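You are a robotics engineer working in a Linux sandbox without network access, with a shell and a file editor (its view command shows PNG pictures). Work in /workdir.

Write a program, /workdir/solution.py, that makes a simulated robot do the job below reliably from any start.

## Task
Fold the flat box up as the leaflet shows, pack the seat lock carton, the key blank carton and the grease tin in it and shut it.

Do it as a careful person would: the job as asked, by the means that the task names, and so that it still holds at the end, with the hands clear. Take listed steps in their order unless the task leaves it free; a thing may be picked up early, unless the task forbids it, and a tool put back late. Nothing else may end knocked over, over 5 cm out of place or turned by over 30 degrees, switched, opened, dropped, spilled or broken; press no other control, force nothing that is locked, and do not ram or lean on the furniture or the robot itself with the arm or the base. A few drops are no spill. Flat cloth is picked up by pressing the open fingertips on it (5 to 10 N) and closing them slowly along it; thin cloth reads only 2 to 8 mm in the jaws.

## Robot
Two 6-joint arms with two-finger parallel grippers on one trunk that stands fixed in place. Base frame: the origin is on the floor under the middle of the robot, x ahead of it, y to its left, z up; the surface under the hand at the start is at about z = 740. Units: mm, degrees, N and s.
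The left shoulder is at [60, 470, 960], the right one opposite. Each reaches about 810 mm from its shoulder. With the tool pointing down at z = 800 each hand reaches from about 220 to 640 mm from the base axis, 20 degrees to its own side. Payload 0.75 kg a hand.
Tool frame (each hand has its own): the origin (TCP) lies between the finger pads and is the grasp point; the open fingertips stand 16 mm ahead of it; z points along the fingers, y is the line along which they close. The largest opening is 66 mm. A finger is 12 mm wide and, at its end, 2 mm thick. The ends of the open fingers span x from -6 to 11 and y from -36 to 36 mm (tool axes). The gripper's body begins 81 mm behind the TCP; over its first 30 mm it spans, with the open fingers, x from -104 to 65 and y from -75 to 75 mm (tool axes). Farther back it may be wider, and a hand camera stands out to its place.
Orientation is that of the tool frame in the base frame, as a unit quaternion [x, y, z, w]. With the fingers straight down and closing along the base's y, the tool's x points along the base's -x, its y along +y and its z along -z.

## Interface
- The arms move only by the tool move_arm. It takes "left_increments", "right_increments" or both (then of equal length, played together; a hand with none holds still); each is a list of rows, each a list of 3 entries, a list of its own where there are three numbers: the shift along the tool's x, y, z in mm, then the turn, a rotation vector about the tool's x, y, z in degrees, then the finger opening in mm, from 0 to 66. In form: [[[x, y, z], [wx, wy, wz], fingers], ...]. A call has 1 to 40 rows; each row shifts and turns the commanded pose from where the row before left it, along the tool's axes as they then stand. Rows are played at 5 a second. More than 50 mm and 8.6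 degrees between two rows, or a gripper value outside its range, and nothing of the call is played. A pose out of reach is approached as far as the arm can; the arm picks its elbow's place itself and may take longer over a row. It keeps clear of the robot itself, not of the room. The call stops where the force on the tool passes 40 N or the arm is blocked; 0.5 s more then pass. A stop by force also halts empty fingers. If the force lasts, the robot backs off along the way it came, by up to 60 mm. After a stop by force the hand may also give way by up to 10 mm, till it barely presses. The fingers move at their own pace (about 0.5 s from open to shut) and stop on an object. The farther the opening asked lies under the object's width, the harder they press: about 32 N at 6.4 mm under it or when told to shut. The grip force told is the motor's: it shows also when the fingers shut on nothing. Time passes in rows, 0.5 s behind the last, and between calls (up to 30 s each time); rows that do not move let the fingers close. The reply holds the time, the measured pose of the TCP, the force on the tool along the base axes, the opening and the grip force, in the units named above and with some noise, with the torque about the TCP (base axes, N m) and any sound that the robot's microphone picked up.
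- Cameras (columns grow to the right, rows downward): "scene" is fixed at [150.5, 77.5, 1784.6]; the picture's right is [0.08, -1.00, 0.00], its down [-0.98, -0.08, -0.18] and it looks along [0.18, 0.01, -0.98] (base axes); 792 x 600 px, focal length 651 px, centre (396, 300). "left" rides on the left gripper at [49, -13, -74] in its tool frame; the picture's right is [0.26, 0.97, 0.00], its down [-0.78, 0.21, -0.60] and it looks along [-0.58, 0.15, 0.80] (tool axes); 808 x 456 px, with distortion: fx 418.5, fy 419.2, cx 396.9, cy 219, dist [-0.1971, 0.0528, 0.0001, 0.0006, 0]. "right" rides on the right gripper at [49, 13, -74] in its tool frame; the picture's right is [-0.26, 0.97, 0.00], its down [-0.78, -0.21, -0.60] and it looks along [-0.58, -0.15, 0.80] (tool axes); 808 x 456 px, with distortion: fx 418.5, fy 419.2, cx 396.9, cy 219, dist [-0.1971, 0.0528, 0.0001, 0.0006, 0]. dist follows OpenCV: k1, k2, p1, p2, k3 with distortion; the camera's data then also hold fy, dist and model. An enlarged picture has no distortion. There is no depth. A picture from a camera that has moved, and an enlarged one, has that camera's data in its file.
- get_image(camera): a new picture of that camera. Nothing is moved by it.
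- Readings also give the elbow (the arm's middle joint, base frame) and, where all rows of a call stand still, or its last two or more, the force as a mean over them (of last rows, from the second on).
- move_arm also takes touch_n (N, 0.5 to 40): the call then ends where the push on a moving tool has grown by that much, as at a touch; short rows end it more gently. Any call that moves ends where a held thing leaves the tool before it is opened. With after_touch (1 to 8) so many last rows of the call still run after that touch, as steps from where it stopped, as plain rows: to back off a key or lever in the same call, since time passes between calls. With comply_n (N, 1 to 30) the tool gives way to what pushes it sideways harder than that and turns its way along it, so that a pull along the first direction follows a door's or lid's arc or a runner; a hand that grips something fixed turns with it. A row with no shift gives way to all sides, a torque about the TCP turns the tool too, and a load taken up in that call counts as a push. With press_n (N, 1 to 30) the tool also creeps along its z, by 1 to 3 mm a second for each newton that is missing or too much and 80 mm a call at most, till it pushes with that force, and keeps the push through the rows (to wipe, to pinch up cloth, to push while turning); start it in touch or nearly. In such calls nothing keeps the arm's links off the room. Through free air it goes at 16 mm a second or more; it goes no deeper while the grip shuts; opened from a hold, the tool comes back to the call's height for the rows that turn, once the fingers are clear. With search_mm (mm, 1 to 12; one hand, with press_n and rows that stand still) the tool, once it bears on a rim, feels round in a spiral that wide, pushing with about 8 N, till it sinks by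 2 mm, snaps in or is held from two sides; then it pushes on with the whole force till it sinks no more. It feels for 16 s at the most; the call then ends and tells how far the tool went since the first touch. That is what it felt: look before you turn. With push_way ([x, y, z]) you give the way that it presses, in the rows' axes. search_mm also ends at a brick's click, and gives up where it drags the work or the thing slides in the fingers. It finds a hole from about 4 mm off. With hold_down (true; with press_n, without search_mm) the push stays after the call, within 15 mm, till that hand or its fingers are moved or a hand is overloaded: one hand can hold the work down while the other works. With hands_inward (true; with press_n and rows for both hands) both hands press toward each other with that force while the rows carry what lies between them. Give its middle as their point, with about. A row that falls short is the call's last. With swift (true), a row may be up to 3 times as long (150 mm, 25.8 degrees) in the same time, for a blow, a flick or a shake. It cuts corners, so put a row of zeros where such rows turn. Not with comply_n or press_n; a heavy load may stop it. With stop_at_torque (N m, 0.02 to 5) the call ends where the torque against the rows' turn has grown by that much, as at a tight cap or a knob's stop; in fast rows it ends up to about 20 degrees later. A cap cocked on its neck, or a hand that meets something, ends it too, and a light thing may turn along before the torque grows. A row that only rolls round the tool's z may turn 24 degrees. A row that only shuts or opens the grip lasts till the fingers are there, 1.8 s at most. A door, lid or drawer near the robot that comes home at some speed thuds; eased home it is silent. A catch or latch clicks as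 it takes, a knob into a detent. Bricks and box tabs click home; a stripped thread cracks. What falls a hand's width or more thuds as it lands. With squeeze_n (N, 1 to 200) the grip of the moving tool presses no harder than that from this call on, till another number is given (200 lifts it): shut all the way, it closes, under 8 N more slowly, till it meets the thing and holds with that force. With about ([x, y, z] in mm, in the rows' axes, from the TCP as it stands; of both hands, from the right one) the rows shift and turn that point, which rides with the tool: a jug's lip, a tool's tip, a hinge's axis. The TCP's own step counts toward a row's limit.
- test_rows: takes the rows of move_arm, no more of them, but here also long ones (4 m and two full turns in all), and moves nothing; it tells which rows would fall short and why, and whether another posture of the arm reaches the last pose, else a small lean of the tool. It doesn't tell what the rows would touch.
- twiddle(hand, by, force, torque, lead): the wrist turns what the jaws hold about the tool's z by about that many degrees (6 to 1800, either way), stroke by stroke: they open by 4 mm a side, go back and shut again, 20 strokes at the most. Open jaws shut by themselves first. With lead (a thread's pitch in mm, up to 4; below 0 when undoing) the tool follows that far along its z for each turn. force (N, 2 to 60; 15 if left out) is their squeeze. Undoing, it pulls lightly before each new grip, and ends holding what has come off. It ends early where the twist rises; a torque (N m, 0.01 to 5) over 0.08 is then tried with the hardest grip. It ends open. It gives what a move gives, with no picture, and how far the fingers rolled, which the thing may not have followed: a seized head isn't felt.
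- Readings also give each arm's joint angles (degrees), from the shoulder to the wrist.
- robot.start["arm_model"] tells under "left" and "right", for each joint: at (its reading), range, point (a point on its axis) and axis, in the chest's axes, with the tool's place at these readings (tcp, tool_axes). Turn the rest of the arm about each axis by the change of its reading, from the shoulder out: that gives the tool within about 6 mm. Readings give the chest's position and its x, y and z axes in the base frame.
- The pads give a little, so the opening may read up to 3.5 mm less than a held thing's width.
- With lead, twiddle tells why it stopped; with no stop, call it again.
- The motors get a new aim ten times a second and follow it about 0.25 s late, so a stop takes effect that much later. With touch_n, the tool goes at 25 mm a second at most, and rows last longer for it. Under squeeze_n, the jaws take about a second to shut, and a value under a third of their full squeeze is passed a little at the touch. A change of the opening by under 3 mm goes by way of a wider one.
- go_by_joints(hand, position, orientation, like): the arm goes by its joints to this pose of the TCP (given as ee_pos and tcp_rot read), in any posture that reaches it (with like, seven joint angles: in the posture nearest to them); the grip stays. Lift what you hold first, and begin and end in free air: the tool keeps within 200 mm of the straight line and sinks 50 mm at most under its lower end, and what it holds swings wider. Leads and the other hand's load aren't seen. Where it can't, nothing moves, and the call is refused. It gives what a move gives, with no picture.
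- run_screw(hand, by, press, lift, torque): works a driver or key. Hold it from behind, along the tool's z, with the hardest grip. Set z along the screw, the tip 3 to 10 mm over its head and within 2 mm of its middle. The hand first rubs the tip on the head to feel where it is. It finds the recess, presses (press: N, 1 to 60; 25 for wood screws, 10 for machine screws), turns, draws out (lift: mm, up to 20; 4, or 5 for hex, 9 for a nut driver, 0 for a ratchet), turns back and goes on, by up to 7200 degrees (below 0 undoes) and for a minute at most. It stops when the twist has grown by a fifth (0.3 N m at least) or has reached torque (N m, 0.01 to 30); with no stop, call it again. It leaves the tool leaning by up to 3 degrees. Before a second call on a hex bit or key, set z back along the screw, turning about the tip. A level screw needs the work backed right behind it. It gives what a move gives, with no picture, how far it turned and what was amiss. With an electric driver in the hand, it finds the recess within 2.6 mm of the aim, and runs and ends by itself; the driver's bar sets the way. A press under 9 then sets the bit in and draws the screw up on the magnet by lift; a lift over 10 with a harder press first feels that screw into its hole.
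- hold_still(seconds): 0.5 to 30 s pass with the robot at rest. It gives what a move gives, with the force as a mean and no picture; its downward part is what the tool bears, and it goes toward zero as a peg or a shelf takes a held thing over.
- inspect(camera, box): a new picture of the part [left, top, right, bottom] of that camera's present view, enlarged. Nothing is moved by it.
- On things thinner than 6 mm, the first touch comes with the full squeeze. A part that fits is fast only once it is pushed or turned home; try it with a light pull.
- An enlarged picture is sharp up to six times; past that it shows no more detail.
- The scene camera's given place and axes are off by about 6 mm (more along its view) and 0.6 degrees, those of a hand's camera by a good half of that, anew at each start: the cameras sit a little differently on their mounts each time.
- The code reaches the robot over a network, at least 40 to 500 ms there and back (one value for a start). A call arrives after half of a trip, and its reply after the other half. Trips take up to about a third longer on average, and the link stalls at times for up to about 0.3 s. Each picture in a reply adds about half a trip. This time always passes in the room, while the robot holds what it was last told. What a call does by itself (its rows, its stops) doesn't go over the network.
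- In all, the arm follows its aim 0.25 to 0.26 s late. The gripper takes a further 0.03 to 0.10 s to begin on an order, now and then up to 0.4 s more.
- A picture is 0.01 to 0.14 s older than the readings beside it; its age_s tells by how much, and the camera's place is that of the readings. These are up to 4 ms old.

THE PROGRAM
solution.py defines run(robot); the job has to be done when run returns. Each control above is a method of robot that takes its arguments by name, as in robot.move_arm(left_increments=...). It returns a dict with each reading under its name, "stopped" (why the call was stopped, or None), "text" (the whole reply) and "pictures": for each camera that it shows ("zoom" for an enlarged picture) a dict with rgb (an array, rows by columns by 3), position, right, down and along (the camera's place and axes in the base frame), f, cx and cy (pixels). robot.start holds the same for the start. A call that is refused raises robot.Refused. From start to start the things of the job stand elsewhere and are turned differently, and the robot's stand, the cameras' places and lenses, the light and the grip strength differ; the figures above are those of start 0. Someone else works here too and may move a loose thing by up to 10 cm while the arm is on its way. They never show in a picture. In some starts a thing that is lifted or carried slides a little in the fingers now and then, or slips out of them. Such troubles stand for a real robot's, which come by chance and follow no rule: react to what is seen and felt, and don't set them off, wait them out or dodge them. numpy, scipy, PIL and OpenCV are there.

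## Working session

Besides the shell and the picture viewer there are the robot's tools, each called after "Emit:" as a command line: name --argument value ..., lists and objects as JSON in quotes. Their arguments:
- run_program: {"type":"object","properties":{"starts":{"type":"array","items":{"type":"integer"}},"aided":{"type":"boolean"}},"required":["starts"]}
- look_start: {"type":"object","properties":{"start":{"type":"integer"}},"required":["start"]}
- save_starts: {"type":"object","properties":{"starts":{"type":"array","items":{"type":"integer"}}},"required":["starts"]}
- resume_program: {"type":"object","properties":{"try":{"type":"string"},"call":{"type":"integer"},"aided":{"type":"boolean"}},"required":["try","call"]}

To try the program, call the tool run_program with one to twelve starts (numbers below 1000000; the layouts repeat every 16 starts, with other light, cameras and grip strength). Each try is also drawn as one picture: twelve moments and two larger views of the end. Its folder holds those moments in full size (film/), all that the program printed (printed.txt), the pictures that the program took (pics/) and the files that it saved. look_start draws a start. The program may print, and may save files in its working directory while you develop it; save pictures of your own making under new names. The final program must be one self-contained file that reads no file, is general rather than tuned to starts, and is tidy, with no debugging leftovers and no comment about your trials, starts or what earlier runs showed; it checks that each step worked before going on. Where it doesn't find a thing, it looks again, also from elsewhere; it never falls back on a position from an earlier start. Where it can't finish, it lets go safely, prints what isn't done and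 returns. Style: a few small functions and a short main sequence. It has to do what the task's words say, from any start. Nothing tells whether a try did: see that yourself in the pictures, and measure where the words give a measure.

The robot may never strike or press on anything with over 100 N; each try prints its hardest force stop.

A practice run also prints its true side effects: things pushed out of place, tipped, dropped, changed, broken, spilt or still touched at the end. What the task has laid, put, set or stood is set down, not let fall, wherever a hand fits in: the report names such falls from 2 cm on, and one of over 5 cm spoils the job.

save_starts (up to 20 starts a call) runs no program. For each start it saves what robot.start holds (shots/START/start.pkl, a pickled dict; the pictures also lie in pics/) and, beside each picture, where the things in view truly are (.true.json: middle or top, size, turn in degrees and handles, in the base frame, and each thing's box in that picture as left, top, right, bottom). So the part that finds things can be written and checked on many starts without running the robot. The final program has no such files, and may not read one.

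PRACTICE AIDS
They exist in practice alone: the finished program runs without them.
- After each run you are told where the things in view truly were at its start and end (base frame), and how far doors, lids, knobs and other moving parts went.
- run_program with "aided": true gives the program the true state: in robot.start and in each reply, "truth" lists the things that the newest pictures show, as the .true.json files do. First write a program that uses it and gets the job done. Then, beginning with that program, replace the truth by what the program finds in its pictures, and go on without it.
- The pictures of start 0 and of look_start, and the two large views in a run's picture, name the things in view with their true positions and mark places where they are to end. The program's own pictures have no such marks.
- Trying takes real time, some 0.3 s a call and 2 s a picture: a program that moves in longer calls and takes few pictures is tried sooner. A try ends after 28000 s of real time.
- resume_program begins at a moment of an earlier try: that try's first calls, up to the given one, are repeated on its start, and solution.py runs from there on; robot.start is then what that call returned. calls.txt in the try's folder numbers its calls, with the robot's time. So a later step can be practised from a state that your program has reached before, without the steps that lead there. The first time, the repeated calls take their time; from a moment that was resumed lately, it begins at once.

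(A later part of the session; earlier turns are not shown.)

```bash
cd /workdir && ls && cat mk && cat bot.py
```

```text
bot.py
cal.py
cal0.py
col.py
d1.py
e1.py
e10.py
e11.py
e12.py
e13.py
e14.py
e15.py
e16.py
e17.py
e18.py
e19.py
e2.py
e20.py
e21.py
e3.py
e4.py
e5.py
e6.py
e7.py
e8.py
e9.py
fits0.pkl
geo.py
kin.py
lay.pkl
lay.py
lib0.py
mk
model.py
mont.py
pics
plot.py
rect0.py
runs
shape.py
shots
sk.py
solution.py
start0
t1.py
t2.py
v1.py
v2.py
v3.py
v4.py
v5.py
v6.py
vis.py
#!/bin/bash
cd /workdir; cat kin.py model.py cal.py cal0.py bot.py "$@" > solution.py
SHORT={'flat box':'box','flat box inner wall':'inner','flat box wall top':'top','flat box front wall':'front','flat box back wall':'back','flat box lid':'lid','flat box lid flap':'flap'}
for a,n in (('left','-'),('right','+')):
    for k,v in (('side','side'),('front ear','fear'),('back ear','bear'),('lid wing','wing')): SHORT[f'flat box {a} {k}']=v+n
UP=np.array([0,0,1.]); TIPX,TIPZ=3.,16.
def band(h,q,way):
    p,R,O,A=fk(h,q,True); r=(np.hypot(*(O[3]-O[0])[:2])-450)/100
    return np.array([.15,.82+.17*r,.47+.04*r,.21,.24,.2])*way-np.array([0,.34+.18*r,-.14+.15*r,0,.1,0])
class Bot:
    def __init__(s,robot,cal):
        s.r=robot; s.last=robot.start; s.cal=cal; s.log=[]; s.raw={}; s.cmd={}; s.q={}; s.way={}; s.bias={h:np.zeros(6) for h in SIGN}; s.n={}
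        s.w={h:robot.start[h+'_width'] for h in SIGN}
        for h in SIGN: s.sync(h)
    def sync(s,h):
        s.raw[h]=s.read(h); s.cmd[h]=s.pose(h); s.q[h]=ik(h,*s.raw[h]); s.way[h]=np.zeros(6); s.n[h]=np.zeros(6)
    def resync(s,h,up=None):
        if up is not None: s.play({h:s.line(s.cmd[h],(s.cmd[h][0]+up,s.cmd[h][1]),s.w[h])})
        p,R=s.read(h); s.last=s.r.go_by_joints(hand=h,position=p.tolist(),orientation=Rot.from_matrix(R).as_quat().tolist()); s.sync(h); s.raw[h]=p,R
        for d in ([0,0,30],[8,8,15],[-8,-8,-10]): s.go(h,s.cmd[h][0]+d,rot([2,2,2] if d[0]<0 else [-1,-1,-1])@s.cmd[h][1])
        print('bias',h,(s.bias[h]*10).round())
    def read(s,h): return np.array(s.last[h+'_ee_pos'],float),Rot.from_quat(s.last[h+'_tcp_rot']).as_matrix()
    def pose(s,h): return to_true(h,*s.read(h),s.cal[h])
    def aim(s,h,p,R,w,F=None,at=None):
        q=ik(h,*to_read(h,p,R,s.cal[h]))
        if min((q-LIM[:,0]).min(),(LIM[:,1]-q).min())<1.5 or np.abs(q-s.q[h]).max()>60: raise ValueError(f'limit {h} {q} {s.q[h]}')
        s.way[h]=np.clip(s.way[h]+(q-s.q[h])/.12,-1,1); s.q[h]=q; qc=q+band(h,q,s.way[h])-s.bias[h]
        if F is not None: qc=qc+jac(h,q).T@np.r_[F,np.cross(at-p,F)/1000]/KQ
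        s.cmd[h]=np.array(p,float),R; s.w[h]=w
        return fk(h,qc)
    def play(s,paths,free=False,**kw):
        rows={h:[] for h in paths}
        for i in range(max(len(v) for v in paths.values())):
            to={h:s.aim(h,*v[min(i,len(v)-1)]) for h,v in paths.items()}
            d={h:(s.raw[h][1].T@(to[h][0]-s.raw[h][0]),rotvec(s.raw[h][1].T@to[h][1])) for h in paths}
            n=int(max(max(np.linalg.norm(a)/48,np.linalg.norm(b)/8.3) for a,b in d.values()))+1
            for h,(a,b) in d.items():
                rows[h]+=[[(rot(-b*k/n)@a/n).tolist(),(b/n).tolist(),float(np.clip(s.w[h],0,66))] for k in range(n)]; s.raw[h]=to[h]
        for i in range(0,len(rows[h]),40):
            s.last=s.r.move_arm(**{h+'_increments':v[i:i+40] for h,v in rows.items()},**kw)
            for l in s.last['text'].split('\n'):
                if not l.startswith(('left_','right_','clock','chest','left joints','right joints','stops so far')) and l.strip(): print('  NOTE',l[:300])
            if s.last['stopped']:
                for h in paths: s.sync(h); s.bias[h]=np.zeros(6)
                break
        else:
            for h in paths if free else ():
                m=np.abs(s.way[h])>.99; s.n[h]+=m; s.bias[h]+=m*np.maximum(.3,1/(s.n[h]+.2))*(ik(h,*s.read(h))-s.q[h])
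        return s.last
    def line(s,a,b,w,step=25,turn=6):
        (p0,R0),(p,R)=a,b; rv=rotvec(R0.T@R); p=np.array(p,float)
        n=int(np.ceil(max(1,np.linalg.norm(p-p0)/step,np.linalg.norm(rv)/turn)))
        return [(p0+(p-p0)*k/n,R0@rot(rv*k/n),w) for k in range(1,n+1)]
    def go(s,h,p,R=None,w=None,step=22,turn=5,**kw):
        return s.play({h:s.line(s.cmd[h],(p,s.cmd[h][1] if R is None else R),s.w[h] if w is None else w,step,turn)},True,**kw)
    def rep(s,h,tag=''):
        p,R=s.pose(h); snd=[l for l in s.last['text'].split('\n') if ':' not in l or 'sound' in l or 'heard' in l]
        print(tag,h[0],'err',p-s.cmd[h][0],'rot',rotvec(R@s.cmd[h][1].T),'F',s.last[h+'_wrist_force'],'w',s.last[h+'_width'],s.last[h+'_grip_force'])
    def state(s,tag='',box=None,cam=None):
        r=s.r.get_image(camera=cam) if cam else s.r.inspect(camera='scene',box=box) if box else s.r.get_image(camera='scene'); T={SHORT.get(t['name'],t['name']):t for t in r['truth']}
        b=T.get('box',{}); print('   ',tag,b.get('centre'),b.get('yaw'),b.get('tilt'),' '.join(f"{k}:{t['now']:.0f}" for k,t in sorted(T.items()) if 'now' in t and abs(t['now'])>.6)); return T
def park(b,h): b.go(h,[260,-480*SIGN[h],1000],DOWN,66)
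def hand(z,y):
    z=np.array(z,float); z/=np.linalg.norm(z); y=y-z*(y@z); y/=np.linalg.norm(y); return np.stack([np.cross(y,z),y,z],1)
def cs(a): return np.cos(np.radians(a)),np.sin(np.radians(a))

def tool(h,lean,y):
    y=np.array(y,float); t=np.cross(y,-UP)
    if t[1]*-SIGN[h]<0: y,t=-y,-t
    c,s=cs(lean); return hand(-c*UP-s*t,y)
def tcp(R,tip,w=0,side=0):
    x=TIPX+5*np.clip(-R[2,0]*8,-1,1); return tip-R@[x,side*w/2,TIPZ]
PIV={'front':(0,-69.1),'back':(0,69.2),'side+':(81.5,0),'side-':(-81.5,0)}
def boxpose(T):
    A=[(0,0)];Q=[T['box']['centre'][:2]]
    P=dict(PIV)
    if abs(T.get('back',{}).get('now',9))<3: P['lid']=(0,116.2)
    if abs(T.get('front',{}).get('now',9))<3: P['top']=(0,-116); P['inner']=(0,-122.9)
    for k,v in P.items():
        if k in T: A.append(v); Q.append(T[k]['pivot'][:2])
    A=np.array(A,float)@[1,1j]; Q=np.array(Q,float)@[1,1j]
    z=((Q-Q.mean())*np.conj(A-A.mean())).sum()+3000*np.exp(1j*np.radians(T['box']['yaw'])); z/=abs(z); c=Q.mean()-z*A.mean()
    return np.array([c.real,c.imag,740.]),Rz(np.degrees(np.angle(z)))
```

```bash
cd /workdir && cat sk.py && cat e21.py && cat e15.py
```

```text
class Job:
    def __init__(s,robot):
        s.b=Bot(robot,CAL); s.A,s.L='right','left'; s.held=None; s.look('start')
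    def look(s,tag=''):
        r=s.b.r.get_image(camera='scene') if not hasattr(s,'C') else None
        if r is not None: s.cam=r['pictures']['scene']
        if r is None:
            uv=project(s.cam,s.W(0,50,0)); r=s.b.r.inspect(camera='scene',box=[int(uv[0]-150),int(uv[1]-112),int(uv[0]+150),int(uv[1]+112)])
        T={SHORT.get(t['name'],t['name']):t for t in r['truth']}; s.T=T
        if 'box' in T: s.C,s.B=boxpose(T)
        print('   #',tag,s.C[:2],round(np.degrees(np.arctan2(s.B[1,0],s.B[0,0])),1),T.get('box',{}).get('tilt'),' '.join(f"{k}:{t['now']:.0f}" for k,t in sorted(T.items()) if 'now' in t and abs(t['now'])>.6))
    def peek(s,tag=''):
        C,B=s.C,s.B; s.look(tag); s.C,s.B=C,B
    def W(s,*v): return s.C+s.B@np.array(v,float)
    def travel(s,h,p,R,w,z=870):
        b=s.b; p0,R0=b.cmd[h]; top=max(z,p[2])
        b.play({h:b.line((p0,R0),([*p0[:2],max(top,p0[2])],R0),b.w[h])+b.line(([*p0[:2],max(top,p0[2])],R0),([*p[:2],top],R),w,30,6)},True)
        b.play({h:b.line(b.cmd[h],(p+12*UP,R),w,20)+[(p+k*UP,R,w) for k in (5,0)]},True)
    def away(s,h):
        b=s.b; p,R=b.cmd[h]; k=-SIGN[h]
        b.go(h,[p[0],p[1],max(p[2],870)]); b.go(h,[330,k*max(k*p[1],s.C[1]*k+170),900])
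    def hold(s,h,x,y,lean=33,F=15):
        b=s.b; R=tool(h,lean,s.B[:,0]); T=s.W(x,y,2.8); s.travel(h,tcp(R,T+6*UP),R,0)
        s.held=h; s.brace=lambda f=0*UP,k=1:(tcp(R,T),R,0,-F*k*UP+f,T)
        b.play({h:[s.brace(k=k) for k in (0,.35,.7,1)]}); b.rep(h,'hold')
    def push(s,h,path):
        return s.b.play({h:path,s.held:[s.brace(-.5*e[3]*[1,1,0]) for e in path]})
    def finger(s,h,u,lean,w=60):
        R=rot(np.cross(u,UP)*-5.5)@tool(h,lean,u); side=np.sign(R[:,1]@u)
        return lambda T,F=0*UP,w=w:(tcp(R,T,w,side),R,w,F,T)
    def bites(s,h,H,u,L,st,N=13,top=30,Ft=4.5,again=True):
        b=s.b; T0=H+(L+6)*u-1.4*UP
        def edge(a,o,N,Ft):
            T=H+L*arc(u,a)-1.4*arc(u,a+90)-o*UP; T[2]=max(T[2],740); return st(T,-N*arc(u,a)+Ft*arc(u,a+90))
        s.travel(h,*st(T0+5*UP)[:3])
        meet=lambda N:[st(T0),st(T0,-4*UP),st(T0-3*u,-4*UP-2*u),st(T0-6*u,-4*UP-4*u),st(T0-6*u,-3*UP-N*.6*u),st(T0-6*u,-3*UP-N*u)]
        s.push(h,meet(N)); b.rep(h,'edge')
        s.push(h,[edge(top*k,0,N,Ft*min(1,k*1.8)) for k in (.1,.25,.4,.6,.8,1)]); b.rep(h,'bite1'); s.peek()
        s.push(h,[edge(top,0,N*.5,Ft*.5),edge(top,0,0,0),st(edge(top,0,0,0)[4]+12*u),st(T0+10*UP),st(T0+4*UP)]); s.peek()
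        if again: s.push(h,meet(8)); b.rep(h,'edge')
        return st,edge
    def fold(s,h,H,u,L,lean,end,N=13,Ft=4.5):
        b=s.b; st,edge=s.bites(h,H,u,L,s.finger(h,u,lean),N,40,Ft); r=L-12
        s.push(h,[edge(a,o,n,f) for a,o,n,f in ((8,4,8,1),(16,5,8,3),(25,5,7,4),(35,5,6,4),(45,5,5,4),(55,6,3,4),(70,8,1,3),(90,12,0,3))]); b.rep(h,'90'); s.peek()
        face=lambda a,F:st(H+r*arc(u,a)-1.4*arc(u,a+90),F*arc(u,a+90),25)
        s.push(h,[face(a,4) for a in np.linspace(90,end,7)]); b.rep(h,'end'); s.peek()
        s.push(h,[face(a,0) for a in np.linspace(end,55,7)]); b.go(h,b.cmd[h][0]+60*UP); s.look('free')
    def ear(s,h,sx,sy,lean=25,end=140):
        b=s.b; u=s.B[:,0]*sx; v=s.B[:,1]*sy; R=tool(h,lean,u); H=s.W(81.5*sx,65.7*sy,1.4)
        def st(e,F):
            sg=np.interp(e,[-20,0,40,90,140],[70,72,82,76,72]); a=arc(u,sg); n0=-arc(u,sg+90); c,si=cs(e)
            d=c*v-si*n0; n=c*n0+si*v; P=H+19*a+np.interp(e,[0,90,170],[36,42,46])*d+1.4*n
            T=P+n*max(-(FINGERS(30)@R.T)@n); return (T-R@[TIPX,0,TIPZ],R,0,-F*n,T)
        s.travel(h,*st(-20,0)[:3])
        s.push(h,[st(e,1.2) for e in (-10,0,15,30,45,60,75,90)]); b.rep(h,'90'); s.peek()
        s.push(h,[st(e,1.2) for e in np.linspace(100,end,4)]); b.rep(h,'end'); s.peek()
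        s.push(h,[st(e,0) for e in np.linspace(end,55,5)]); b.go(h,b.cmd[h][0]+60*UP); s.look('ear')
    def across(s,y,z,lean,side,w,F=(0,0)):
        R=s.B@Rx(lean)@DOWN; T=s.W(0,y,z); return T-R@[TIPX,side*w/2,TIPZ],R,w,s.B@[0,*F],T
    def front(s,h):
        b=s.b; Y=s.B[:,1]; R=s.B@Rx(8)@DOWN
        s.bites(h,s.W(0,-111,1.4),-Y,56,lambda T,F=0*UP:(tcp(R,T,60,-1),R,60,F,T),13,36,4.5,False)
        def O(a,r,o,lean,w,F): c,si=cs(a); return s.across(-118-r*c-1.4*si,3.5+r*si-1.4*c-o,lean,-1,w,F)
        s.push(h,[s.across(-168,6,5,-1,40)]+[O(*a) for a in ((20,49,10,5,40,(2,0)),(30,49,11,3,35,(4,.5)),(42,49,11,0,30,(4,0)),(56,49,12,-3,25,(4,-1)),(72,49,13,-6,25,(3.5,-1.5)),(90,49,14,-8,25,(3,-1.5)))]); b.rep(h,'90'); s.peek()
        s.push(h,[O(a,36,0,l,25,(3*cs(a)[1],3*cs(a)[0]-1)) for a,l in ((102,-6),(114,-3),(126,0),(138,3))]); b.rep(h,'138'); s.peek()
        s.push(h,[O(a,38,0,5,35,(0,0)) for a in (120,100,80,60,45)]+[s.across(-165,25,10,-1,60)]); s.look('hook')
    def roll(s,h):
        b=s.b; O=lambda y,z,F=(0,0),lean=35,w=66:s.across(y,z,lean,-1,w,F)
        b.play({h:b.line(b.cmd[h],O(-150,9)[:2],66)+[O(-140,5),O(-130,3),O(-122,2.5,(1,0))]}); b.rep(h,'under'); s.peek()
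        def pt(a,r): c,si=cs(a); return -69.1-r*c-1.4*si,1.4+r*si-1.4*c
        s.push(h,[O(*pt(a,r),f) for a,r,f in ((3,49,(4,1)),(6,47,(4,2.5)),(12,45,(3.5,3)),(20,42,(3,3)),(30,39,(2.5,3)))]); b.rep(h,'30'); s.peek()
        s.push(h,[O(*pt(a,37),(2.5*cs(a)[1]+1,3*cs(a)[0]),l) for a,l in ((42,32),(54,28),(66,24),(78,20))]); b.rep(h,'78'); s.peek()
        s.push(h,[O(*pt(a,37),lean=20) for a in (64,50,36)]+[O(-112,24,lean=20),O(-124,26,lean=20),O(-130,45,lean=20),O(-138,66,lean=22),O(-146,84,lean=25),O(-175,90,lean=25,w=52),O(-182,70,lean=25,w=52),O(-178,56,lean=25,w=52)]); s.look('raised')
        def I(a,eta,r,lean,gap,F):
            c,si=cs(a+eta); c2,s2=cs(a+min(.8*eta,90)); y=-69.1-46.9*cs(a)[0]-6.9*c2-r*c-1.4*si; z=1.4+46.9*cs(a)[1]+6.9*s2+r*si-1.4*c
            w=((y+69.1)*cs(a)[1]+(z-1.4)*cs(a)[0]+1.4+gap)/cs(a+lean-90)[0]
            return s.across(y,z,lean,1,min(w,52),(F*si,F*c))
        s.push(h,[I(*a) for a in ((36,62,36,25,20,0),(44,72,36,25,15,1),(52,81,36,25,10,1.5),(60,90,37,24,6,2),(68,102,37,20,4,3))]); b.rep(h,'68'); s.peek()
        s.push(h,[I(*a) for a in ((72,107,37,18,3,4),(75,112,37,17,2,5))]); b.rep(h,'75'); s.peek()
        g=s.held; b.play({g:[s.brace(k=k) for k in (.6,.2,-.1)]}); p,R=b.cmd[g]; b.go(g,p+70*UP+50*s.B[:,1])
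        b.play({h:[I(*a) for a in ((79,118,36,13,1,5),(82,125,36,9,0,5))]}); b.rep(h,'125'); s.peek()
        b.play({h:[I(*a) for a in ((85,132,35,7,0,5),(87,140,35,5,0,4))]}); b.rep(h,'140'); s.peek()
        b.play({h:[I(*a) for a in ((90,150,34,3,0,3),(90,160,34,1,0,2),(90,172,34,0,0,1))]}); b.rep(h,'172'); s.peek()
        p,R=b.cmd[h]; b.play({h:[(p,R,0)]*3}); b.rep(h,'squeeze'); s.peek()
        b.play({h:[(p,R,24)]*3}); s.peek(); b.go(h,p+70*UP); s.look('rolled')
    def slide(s,x,y,yaw,pts=((0,-60),(0,150)),lean=20,F=8):
        b=s.b; y0=np.degrees(np.arctan2(s.B[1,0],s.B[0,0])); hs=dict(zip((s.A,s.L),pts)); Rs={h:tool(h,lean,[1,0,0]) for h in hs}
        def st(h,k,f,z=0):
            at=lambda k:s.C+k*(np.array([x,y,740])-s.C)+Rz(y0+k*(yaw-y0))@[*hs[h],2.8+z]; T=at(k); v=at(k+.01)-T
            return (tcp(Rs[h],T),Rs[h],0,-f*UP+max(f,0)*.55*v/np.linalg.norm(v),T)
        for h in hs: s.travel(h,*st(h,0,0,6)[:3])
        n=int(np.hypot(x-s.C[0],y-s.C[1])/8+abs(yaw-y0)/3)+2
        b.play({h:[st(h,0,0),st(h,0,F/2)]+[st(h,k,F) for k in np.linspace(0,1,n)] for h in hs}); b.rep('left'); b.rep('right'); s.peek()
        b.play({h:[st(h,1,f) for f in np.linspace(F,-2,6)]+[st(h,1,0,z) for z in (5,20,40)] for h in hs}); s.look('slid')
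def arc(u,a): c,s=cs(a); return c*u+s*UP
def FINGERS(t): return np.array([(x,y*(1.5+.456*k),-k) for k in (0,t) for x in (-5-.4*k,5+.18*k) for y in (1,-1)])
def sides(j):
    for sx in (1,-1):
        j.away('left'); j.hold('right',-45*sx,-10); j.fold('left',j.W(81.5*sx,15,1.4),j.B[:,0]*sx,47,33,142)
def release(s):
    b=s.b; g=s.held; b.play({g:[s.brace(k=k) for k in (.6,.2,-.1)]}); b.go(g,b.cmd[g][0]+70*UP)
def lift(s,h):
    b=s.b; O=lambda y,z,F=(0,0),lean=35,w=66:s.across(y,z,lean,-1,w,F)
    b.play({h:b.line(b.cmd[h],O(-150,9)[:2],66)+[O(-140,5),O(-130,3),O(-122,2.5,(1,0))]}); b.rep(h,'under')
    def pt(a,r): c,si=cs(a); return -69.1-r*c-1.4*si,1.4+r*si-1.4*c
    s.push(h,[O(*pt(a,r),f) for a,r,f in ((3,49,(4,1)),(6,47,(4,2.5)),(12,45,(3.5,3)),(20,42,(3,3)),(30,39,(2.5,3)))]); b.rep(h,'30'); s.peek()
    s.push(h,[O(*pt(a,37),(3*cs(a)[1]+1,3*cs(a)[0]-1),l) for a,l in ((42,32),(54,29),(66,26),(78,24),(90,24),(102,24))]); b.rep(h,'100'); s.peek()
    s.push(h,[O(*pt(a,r),lean=22) for a,r in ((95,46),(82,50),(68,54),(56,58))]+[O(-110,60,lean=22),O(-116,78,lean=20),O(-120,100,lean=18),O(-124,125,lean=18),O(-175,125,lean=25,w=52)]); s.look('raised')
def earhold(s,h,lean=68,F=6):
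    b=s.b; R0=tool(h,lean,s.B[:,0]); C,B=s.C,s.B
    def st(a,c,za,zc,Fa,Fc,y=81,f=0*UP):
        P,Q=[C+B@[k*(81.5-57*cs(e-50.3)[1]),y,1.4+57*cs(e-50.3)[0]+z] for k,e,z in ((-1,a,za),(1,c,zc))]
        y=Q-P; w=np.linalg.norm(y)-50; R=hand(R0[:,2],y*np.sign(y@R0[:,1])); T=(P+Q)/2
        return T-R@[17.3,0,-37],R,min(w,66),f-(Fa+Fc)*UP,(P*(Fa+1e-3)+Q*(Fc+1e-3))/(Fa+Fc+2e-3)
    b.go(h,st(66,86,50,63,0,0)[0],st(66,86,0,14,0,0)[1],66); b.go(h,st(66,86,10,24,0,0)[0]); b.rep(h,'over'); s.peek('over')
    b.play({h:[st(66,86,z,z+14,f,0) for z,f in ((5,0),(1,1),(0,3))]}); b.rep(h,'touch'); s.peek()
    b.play({h:[st(66+k*20,86-k*20,0,14-k*9,3,0) for k in (.25,.5,.75,1)]}); b.rep(h,'one'); s.peek()
    b.play({h:[st(86,66,0,z,3,f) for z,f in ((2,0),(0,1),(0,3))]}); b.rep(h,'touch'); s.peek()
    b.play({h:[st(86,e,0,0,3,3,y) for e,y in ((71,80),(76,79),(81,78),(86,77))]}); b.rep(h,'two'); s.peek()
    b.play({h:[st(e,e,0,0,f/2,f/2,y) for e,y,f in ((90,76,6),(94,75,6),(97,74,F))]}); b.rep(h,'full'); s.peek()
    s.held=h; s.brace=lambda f=0*UP,k=1:st(97,97,0,0,F*k/2,F*k/2,74,f)
def roll2(s,h):
    b=s.b
    def I(a,eta,r,lean,gap,F,up=0):
        c,si=cs(a+eta); c2,s2=cs(a+min(.8*eta,90)); y=-69.1-46.9*cs(a)[0]-6.9*c2-r*c-1.4*si; z=1.4+46.9*cs(a)[1]+6.9*s2+r*si-1.4*c+up
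        w=((y+69.1)*cs(a)[1]+(z-1.4)*cs(a)[0]+1.4)/cs(a+lean-90)[0]
        if lean<5:
            d=np.array([-70.5-y,48.5-z]); cl,sl=cs(lean); w=max(w,-d@[cl,sl]-.096*max(0,d@[-sl,cl]))
        return s.across(y,z,lean,1,min(w+gap,52),(F*si,F*c))
    s.travel(h,*s.across(-130,68,25,1,52)[:3])
    s.push(h,[s.across(-115,69,25,1,52)]+[I(*a) for a in ((42,55,33,25,30,0),(49,62,33,25,20,1),(56,68,34,25,15,1.5),(63,74,34,25,10,2),(70,79,35,24,6,2.5),(76,84,36,20,4,3))]); b.rep(h,'74'); s.peek()
    s.push(h,[I(*a) for a in ((82,92,37,14,3,3),(88,100,37,8,2,3))]); b.rep(h,'100'); s.peek()
    b.play({h:[I(*a) for a in ((90,112,36,3,0,3),(90,125,36,-2,-1,3))]}); b.rep(h,'125'); s.peek()
    def J(y,z,lean,gap,F):
        d=np.array([-70.5-y,48.5-z]); cl,sl=cs(lean); return s.across(y,z,lean,1,-d@[cl,sl]-.096*d@[-sl,cl]+gap,(0,-F))
    b.play({h:[J(*a) for a in ((-37,24,-4,-1,5),(-41,20,-6,-1,7),(-44,17,-6,-1,8))]}); b.rep(h,'in'); s.peek()
    b.play({h:[J(*a) for a in ((-44,12,-6,-1,10),(-44,7,-6,-1,12),(-44,2.8,-6,-1,12))]}); b.rep(h,'down'); s.peek()
    b.play({h:[J(*a) for a in ((-48,2.8,-6,-1,6),(-52,2.8,-6,-1,4))]}); b.rep(h,'52'); s.peek()
    b.play({h:[J(*a) for a in ((-55,2.8,-6,-2,4),(-58,2.8,-6,-3,4))]}); b.rep(h,'58'); s.peek()
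    b.play({h:[J(*a) for a in ((-63,2.8,-6,-4,4),)*2]}); b.rep(h,'63'); s.peek()
    b.play({h:[J(*a) for a in ((-60,2.8,-6,0,4),)*3]}); b.rep(h,'ease'); s.peek()
    b.play({h:[J(*a) for a in ((-56,2.8,-6,1,4),)*3]}); b.rep(h,'ease'); s.peek()
    p,R=b.cmd[h]; b.play({h:[(p,R,30)]*3}); s.peek(); b.go(h,p+70*UP); s.look('rolled')
def run(robot):
    j=Job(robot); b=j.b
    for h in SIGN: b.resync(h)
    j.away('right'); j.hold('left',0,35); j.look()
    j.front('right'); lift(j,'right'); release(j); j.look()
    earhold(j,'left'); j.look(); roll2(j,'right')
    release(j); j.look('end')
def run(robot):
    j=Job(robot); b=j.b; j.slide(395,20,0); sides(j)
    j.away('left'); j.hold('right',0,-40); j.look()
    for sx in (1,-1): j.ear('left',sx,1)
    j.away('right'); j.hold('left',0,30); j.look()
    for sx in (1,-1): j.ear('right',sx,-1)
    j.front('right'); j.roll('right')
```

```bash
cd /workdir && cat kin.py model.py cal.py cal0.py && tail -5 runs/046_start0/calls.txt
```

```text
import numpy as np, cv2, time, pickle
from scipy.spatial.transform import Rotation as Rot
np.set_printoptions(precision=1,suppress=True,linewidth=200)
def rot(v): return Rot.from_rotvec(np.radians(v)).as_matrix()
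def rotvec(R): return np.degrees(Rot.from_matrix(R).as_rotvec())
def Rx(a): c,s=np.cos(np.radians(a)),np.sin(np.radians(a)); return np.array([[1,0,0],[0,c,-s],[0,s,c]])
def Ry(a): c,s=np.cos(np.radians(a)),np.sin(np.radians(a)); return np.array([[c,0,s],[0,1,0],[-s,0,c]])
def Rz(a): c,s=np.cos(np.radians(a)),np.sin(np.radians(a)); return np.array([[c,-s,0],[s,c,0],[0,0,1]])
DOWN=np.diag([-1.,1,-1])
SIGN={'left':-1,'right':1}
LIM=np.array([[-175,175],[-104,70],[2,178],[-175,175],[-105,126],[-175,175]],float)
TOOL=np.array([[0,0,1.],[0,1,0],[-1,0,0]])
def fk(h,q,full=False):
    s=SIGN[h]; S=np.array([60,-470*s,960.])
    R1=Rz(s*q[0]); R2=R1@Ry(q[1]); E=S+R2@[60,0,300]; R3=R2@Ry(q[2]-90); W=E+R3@[300,0,0]
    R4=R3@Rx(s*q[3]); R5=R4@Ry(q[4]); R6=R5@Rx(s*q[5]); p=W+R6@[200,0,0]
    if full: return p,R6@TOOL,[S,S,E,W,W,W],[s*R1[:,2],R2[:,1],R3[:,1],s*R4[:,0],R5[:,1],s*R6[:,0]]
    return p,R6@TOOL
def ik(h,p,R,flip=False):
    s=SIGN[h]; d=np.array(p)-200*R[:,2]-[60,-470*s,960.]
    az=np.degrees(np.arctan2(d[1],d[0])); r=np.hypot(d[0],d[1]); L=np.linalg.norm(d); a=np.hypot(60,300)
    if L>a+300-1: return None
    el=np.degrees(np.arctan2(d[2],r)); al=np.degrees(np.arccos((a*a+L*L-300**2)/(2*a*L))); be=np.degrees(np.arccos((300**2+L*L-a*a)/(2*300*L)))
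    q2=90-el-al-11.31; pitch=be-el; q3=pitch+90-q2
    M=(Rz(az)@Ry(pitch)).T@R@TOOL.T
    q5=np.degrees(np.arccos(np.clip(M[0,0],-1,1))); q4=np.degrees(np.arctan2(M[1,0],-M[2,0])); q6=np.degrees(np.arctan2(M[0,1],M[0,2]))
    if flip: q5=-q5;q4=(q4+360)%360-180;q6=(q6+360)%360-180
    return np.array([s*az,q2,q3,s*q4,q5,s*q6])
def margin(h,p,R):
    q=ik(h,p,R)
    return -99 if q is None else min((q-LIM[:,0]).min(),(LIM[:,1]-q).min())
# ---- blank model: name -> (parent, point on hinge, hinge axis, outline in the flat blank's frame)
def _sym(pts): return pts+[(-x,y) for x,y in pts[::-1]]
PANELS={
 'base':(None,None,None,_sym([(81.5,-69.1),(81.5,69.2)])),
 'front':('base',(0,-69.1),(-1,0),_sym([(83.2,-116),(83.2,-69.1)])),
 'top':('front',(0,-116),(-1,0),_sym([(79,-122.9),(79,-116)])),
 'inner':('top',(0,-122.9),(-1,0),_sym([(26,-167),(28,-170.3),(60,-170.3),(62,-167),(76,-167),(79,-122.9)])),
 'back':('base',(0,69.2),(1,0),_sym([(81.5,69.2),(81.5,116.2)])),
 'lid':('back',(0,116.2),(1,0),_sym([(77.8,116.2),(77.8,244)])),
 'flap':('lid',(0,244),(1,0),_sym([(72,244),(60.6,282.6)])),
}
for s,n in ((1,'+'),(-1,'-')):
    m=lambda pts:[(s*x,y) for x,y in pts][::s]
    PANELS['side'+n]=('base',(s*81.5,0),(0,-s),m([(81.5,-66.3),(128.5,-66.3),(128.5,66.3),(81.5,66.3)]))
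    PANELS['fear'+n]=('side'+n,(0,-65.7),(-1,0),m([(84.6,-125),(117,-125),(126.8,-105.5),(126.8,-65.7),(84.6,-65.7)]))
    PANELS['bear'+n]=('side'+n,(0,65.7),(1,0),m([(84.6,65.7),(126.8,65.7),(126.8,100.6),(117,120.2),(84.6,120.2)]))
    PANELS['wing'+n]=('lid',(s*76.9,0),(0,-s),m([(76.9,122.8),(84,123.7),(92.4,128.8),(101,137.6),(108.5,149.5),(116,165),(116,222.3),(76.9,237)]))
HALF=_h=[(26,-167),(28,-170.3),(60,-170.3),(62,-167),(76,-167),(79,-122.9),(79,-116),(83.2,-116),(84.6,-116),(84.6,-125),(117,-125),(126.8,-105.5),(126.8,-66.3),(128.5,-66.3),(128.5,66.3),(126.8,66.3),(126.8,100.6),(117,120.2),(84.6,120.2),(84,123.7),(92.4,128.8),(101,137.6),(108.5,149.5),(116,165),(116,222.3),(77.8,236.7),(77.8,244),(72,244),(60.6,282.6)]
OUTLINE=np.array(_sym(HALF),float)
def project(c,P,T=None):
    pos,R=T if T is not None else cam_pose(c)
    d=(P-pos)@R; z=np.maximum(d[...,2],1e-3); x=d[...,0]/z; y=d[...,1]/z
    if 'dist' in c:
        k1,k2,p1,p2,k3=c['dist']; r=np.minimum(x*x+y*y,3); g=1+r*(k1+r*(k2+r*k3))
        x,y=x*g+2*p1*x*y+p2*(r+2*x*x),y*g+p1*(r+2*y*y)+2*p2*x*y
    return np.stack([c['cx']+c['f']*x-.5,c['cy']+c.get('fy',c['f'])*y-.5],-1)
def cam_pose(c):
    u,_,v=np.linalg.svd(np.stack([c['right'],c['down'],c['along']],1)); return np.array(c['position'],float),u@v
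def true_fk(h,q,x):
    p,R=fk(h,np.asarray(q)+x[:6]); B=rot(x[9:12]); S=np.array([60,-470*SIGN[h],830.])
    return S+B@(p-S)+x[6:9],B@R
def to_true(h,p,R,x):
    return true_fk(h,ik(h,p,R),x)
def to_read(h,p,R,x):
    B=rot(x[9:12]); S=np.array([60,-470*SIGN[h],830.])
    q=ik(h,S+B.T@(np.asarray(p)-S-x[6:9]),B.T@R)
    if q is None: raise ValueError(f'out of reach {h} {p}')
    return fk(h,q-x[:6])
def jac(h,q):
    p,R,O,A=fk(h,q,True); return np.array([np.r_[np.cross(a,p-o)/1000,a] for o,a in zip(O,A)]).T
KQ=np.radians([80,250,200,50,100,12.])
def loaded(h,p,R,F,at):
    """command that makes the arm at (p,R) exert force F at world offset `at` from the TCP"""
    q=ik(h,p,R); return fk(h,q+jac(h,q).T@np.r_[F,np.cross(at,F)/1000]/KQ)
CAL={h:np.array(v) for h,v in {'right': [0.167, 0.039, -0.091, -0.914, -1.443, -1.463, -6.911, 1.645, -1.591, -0.029, -0.206, 0.01, -3.728, 0.27, -0.301, -0.246, 0.047, -0.042], 'left': [-0.513, 0.233, -0.083, 2.033, 0.313, -3.727, 1.219, 2.069, -0.03, -0.149, -0.29, 0.03, -5.538, 1.669, 0.742, 0.131, -0.157, 0.033]}.items()}
161 206.3 s move_arm
162 206.4 s inspect
163 207.7 s move_arm
164 209.1 s move_arm
165 209.2 s inspect
```

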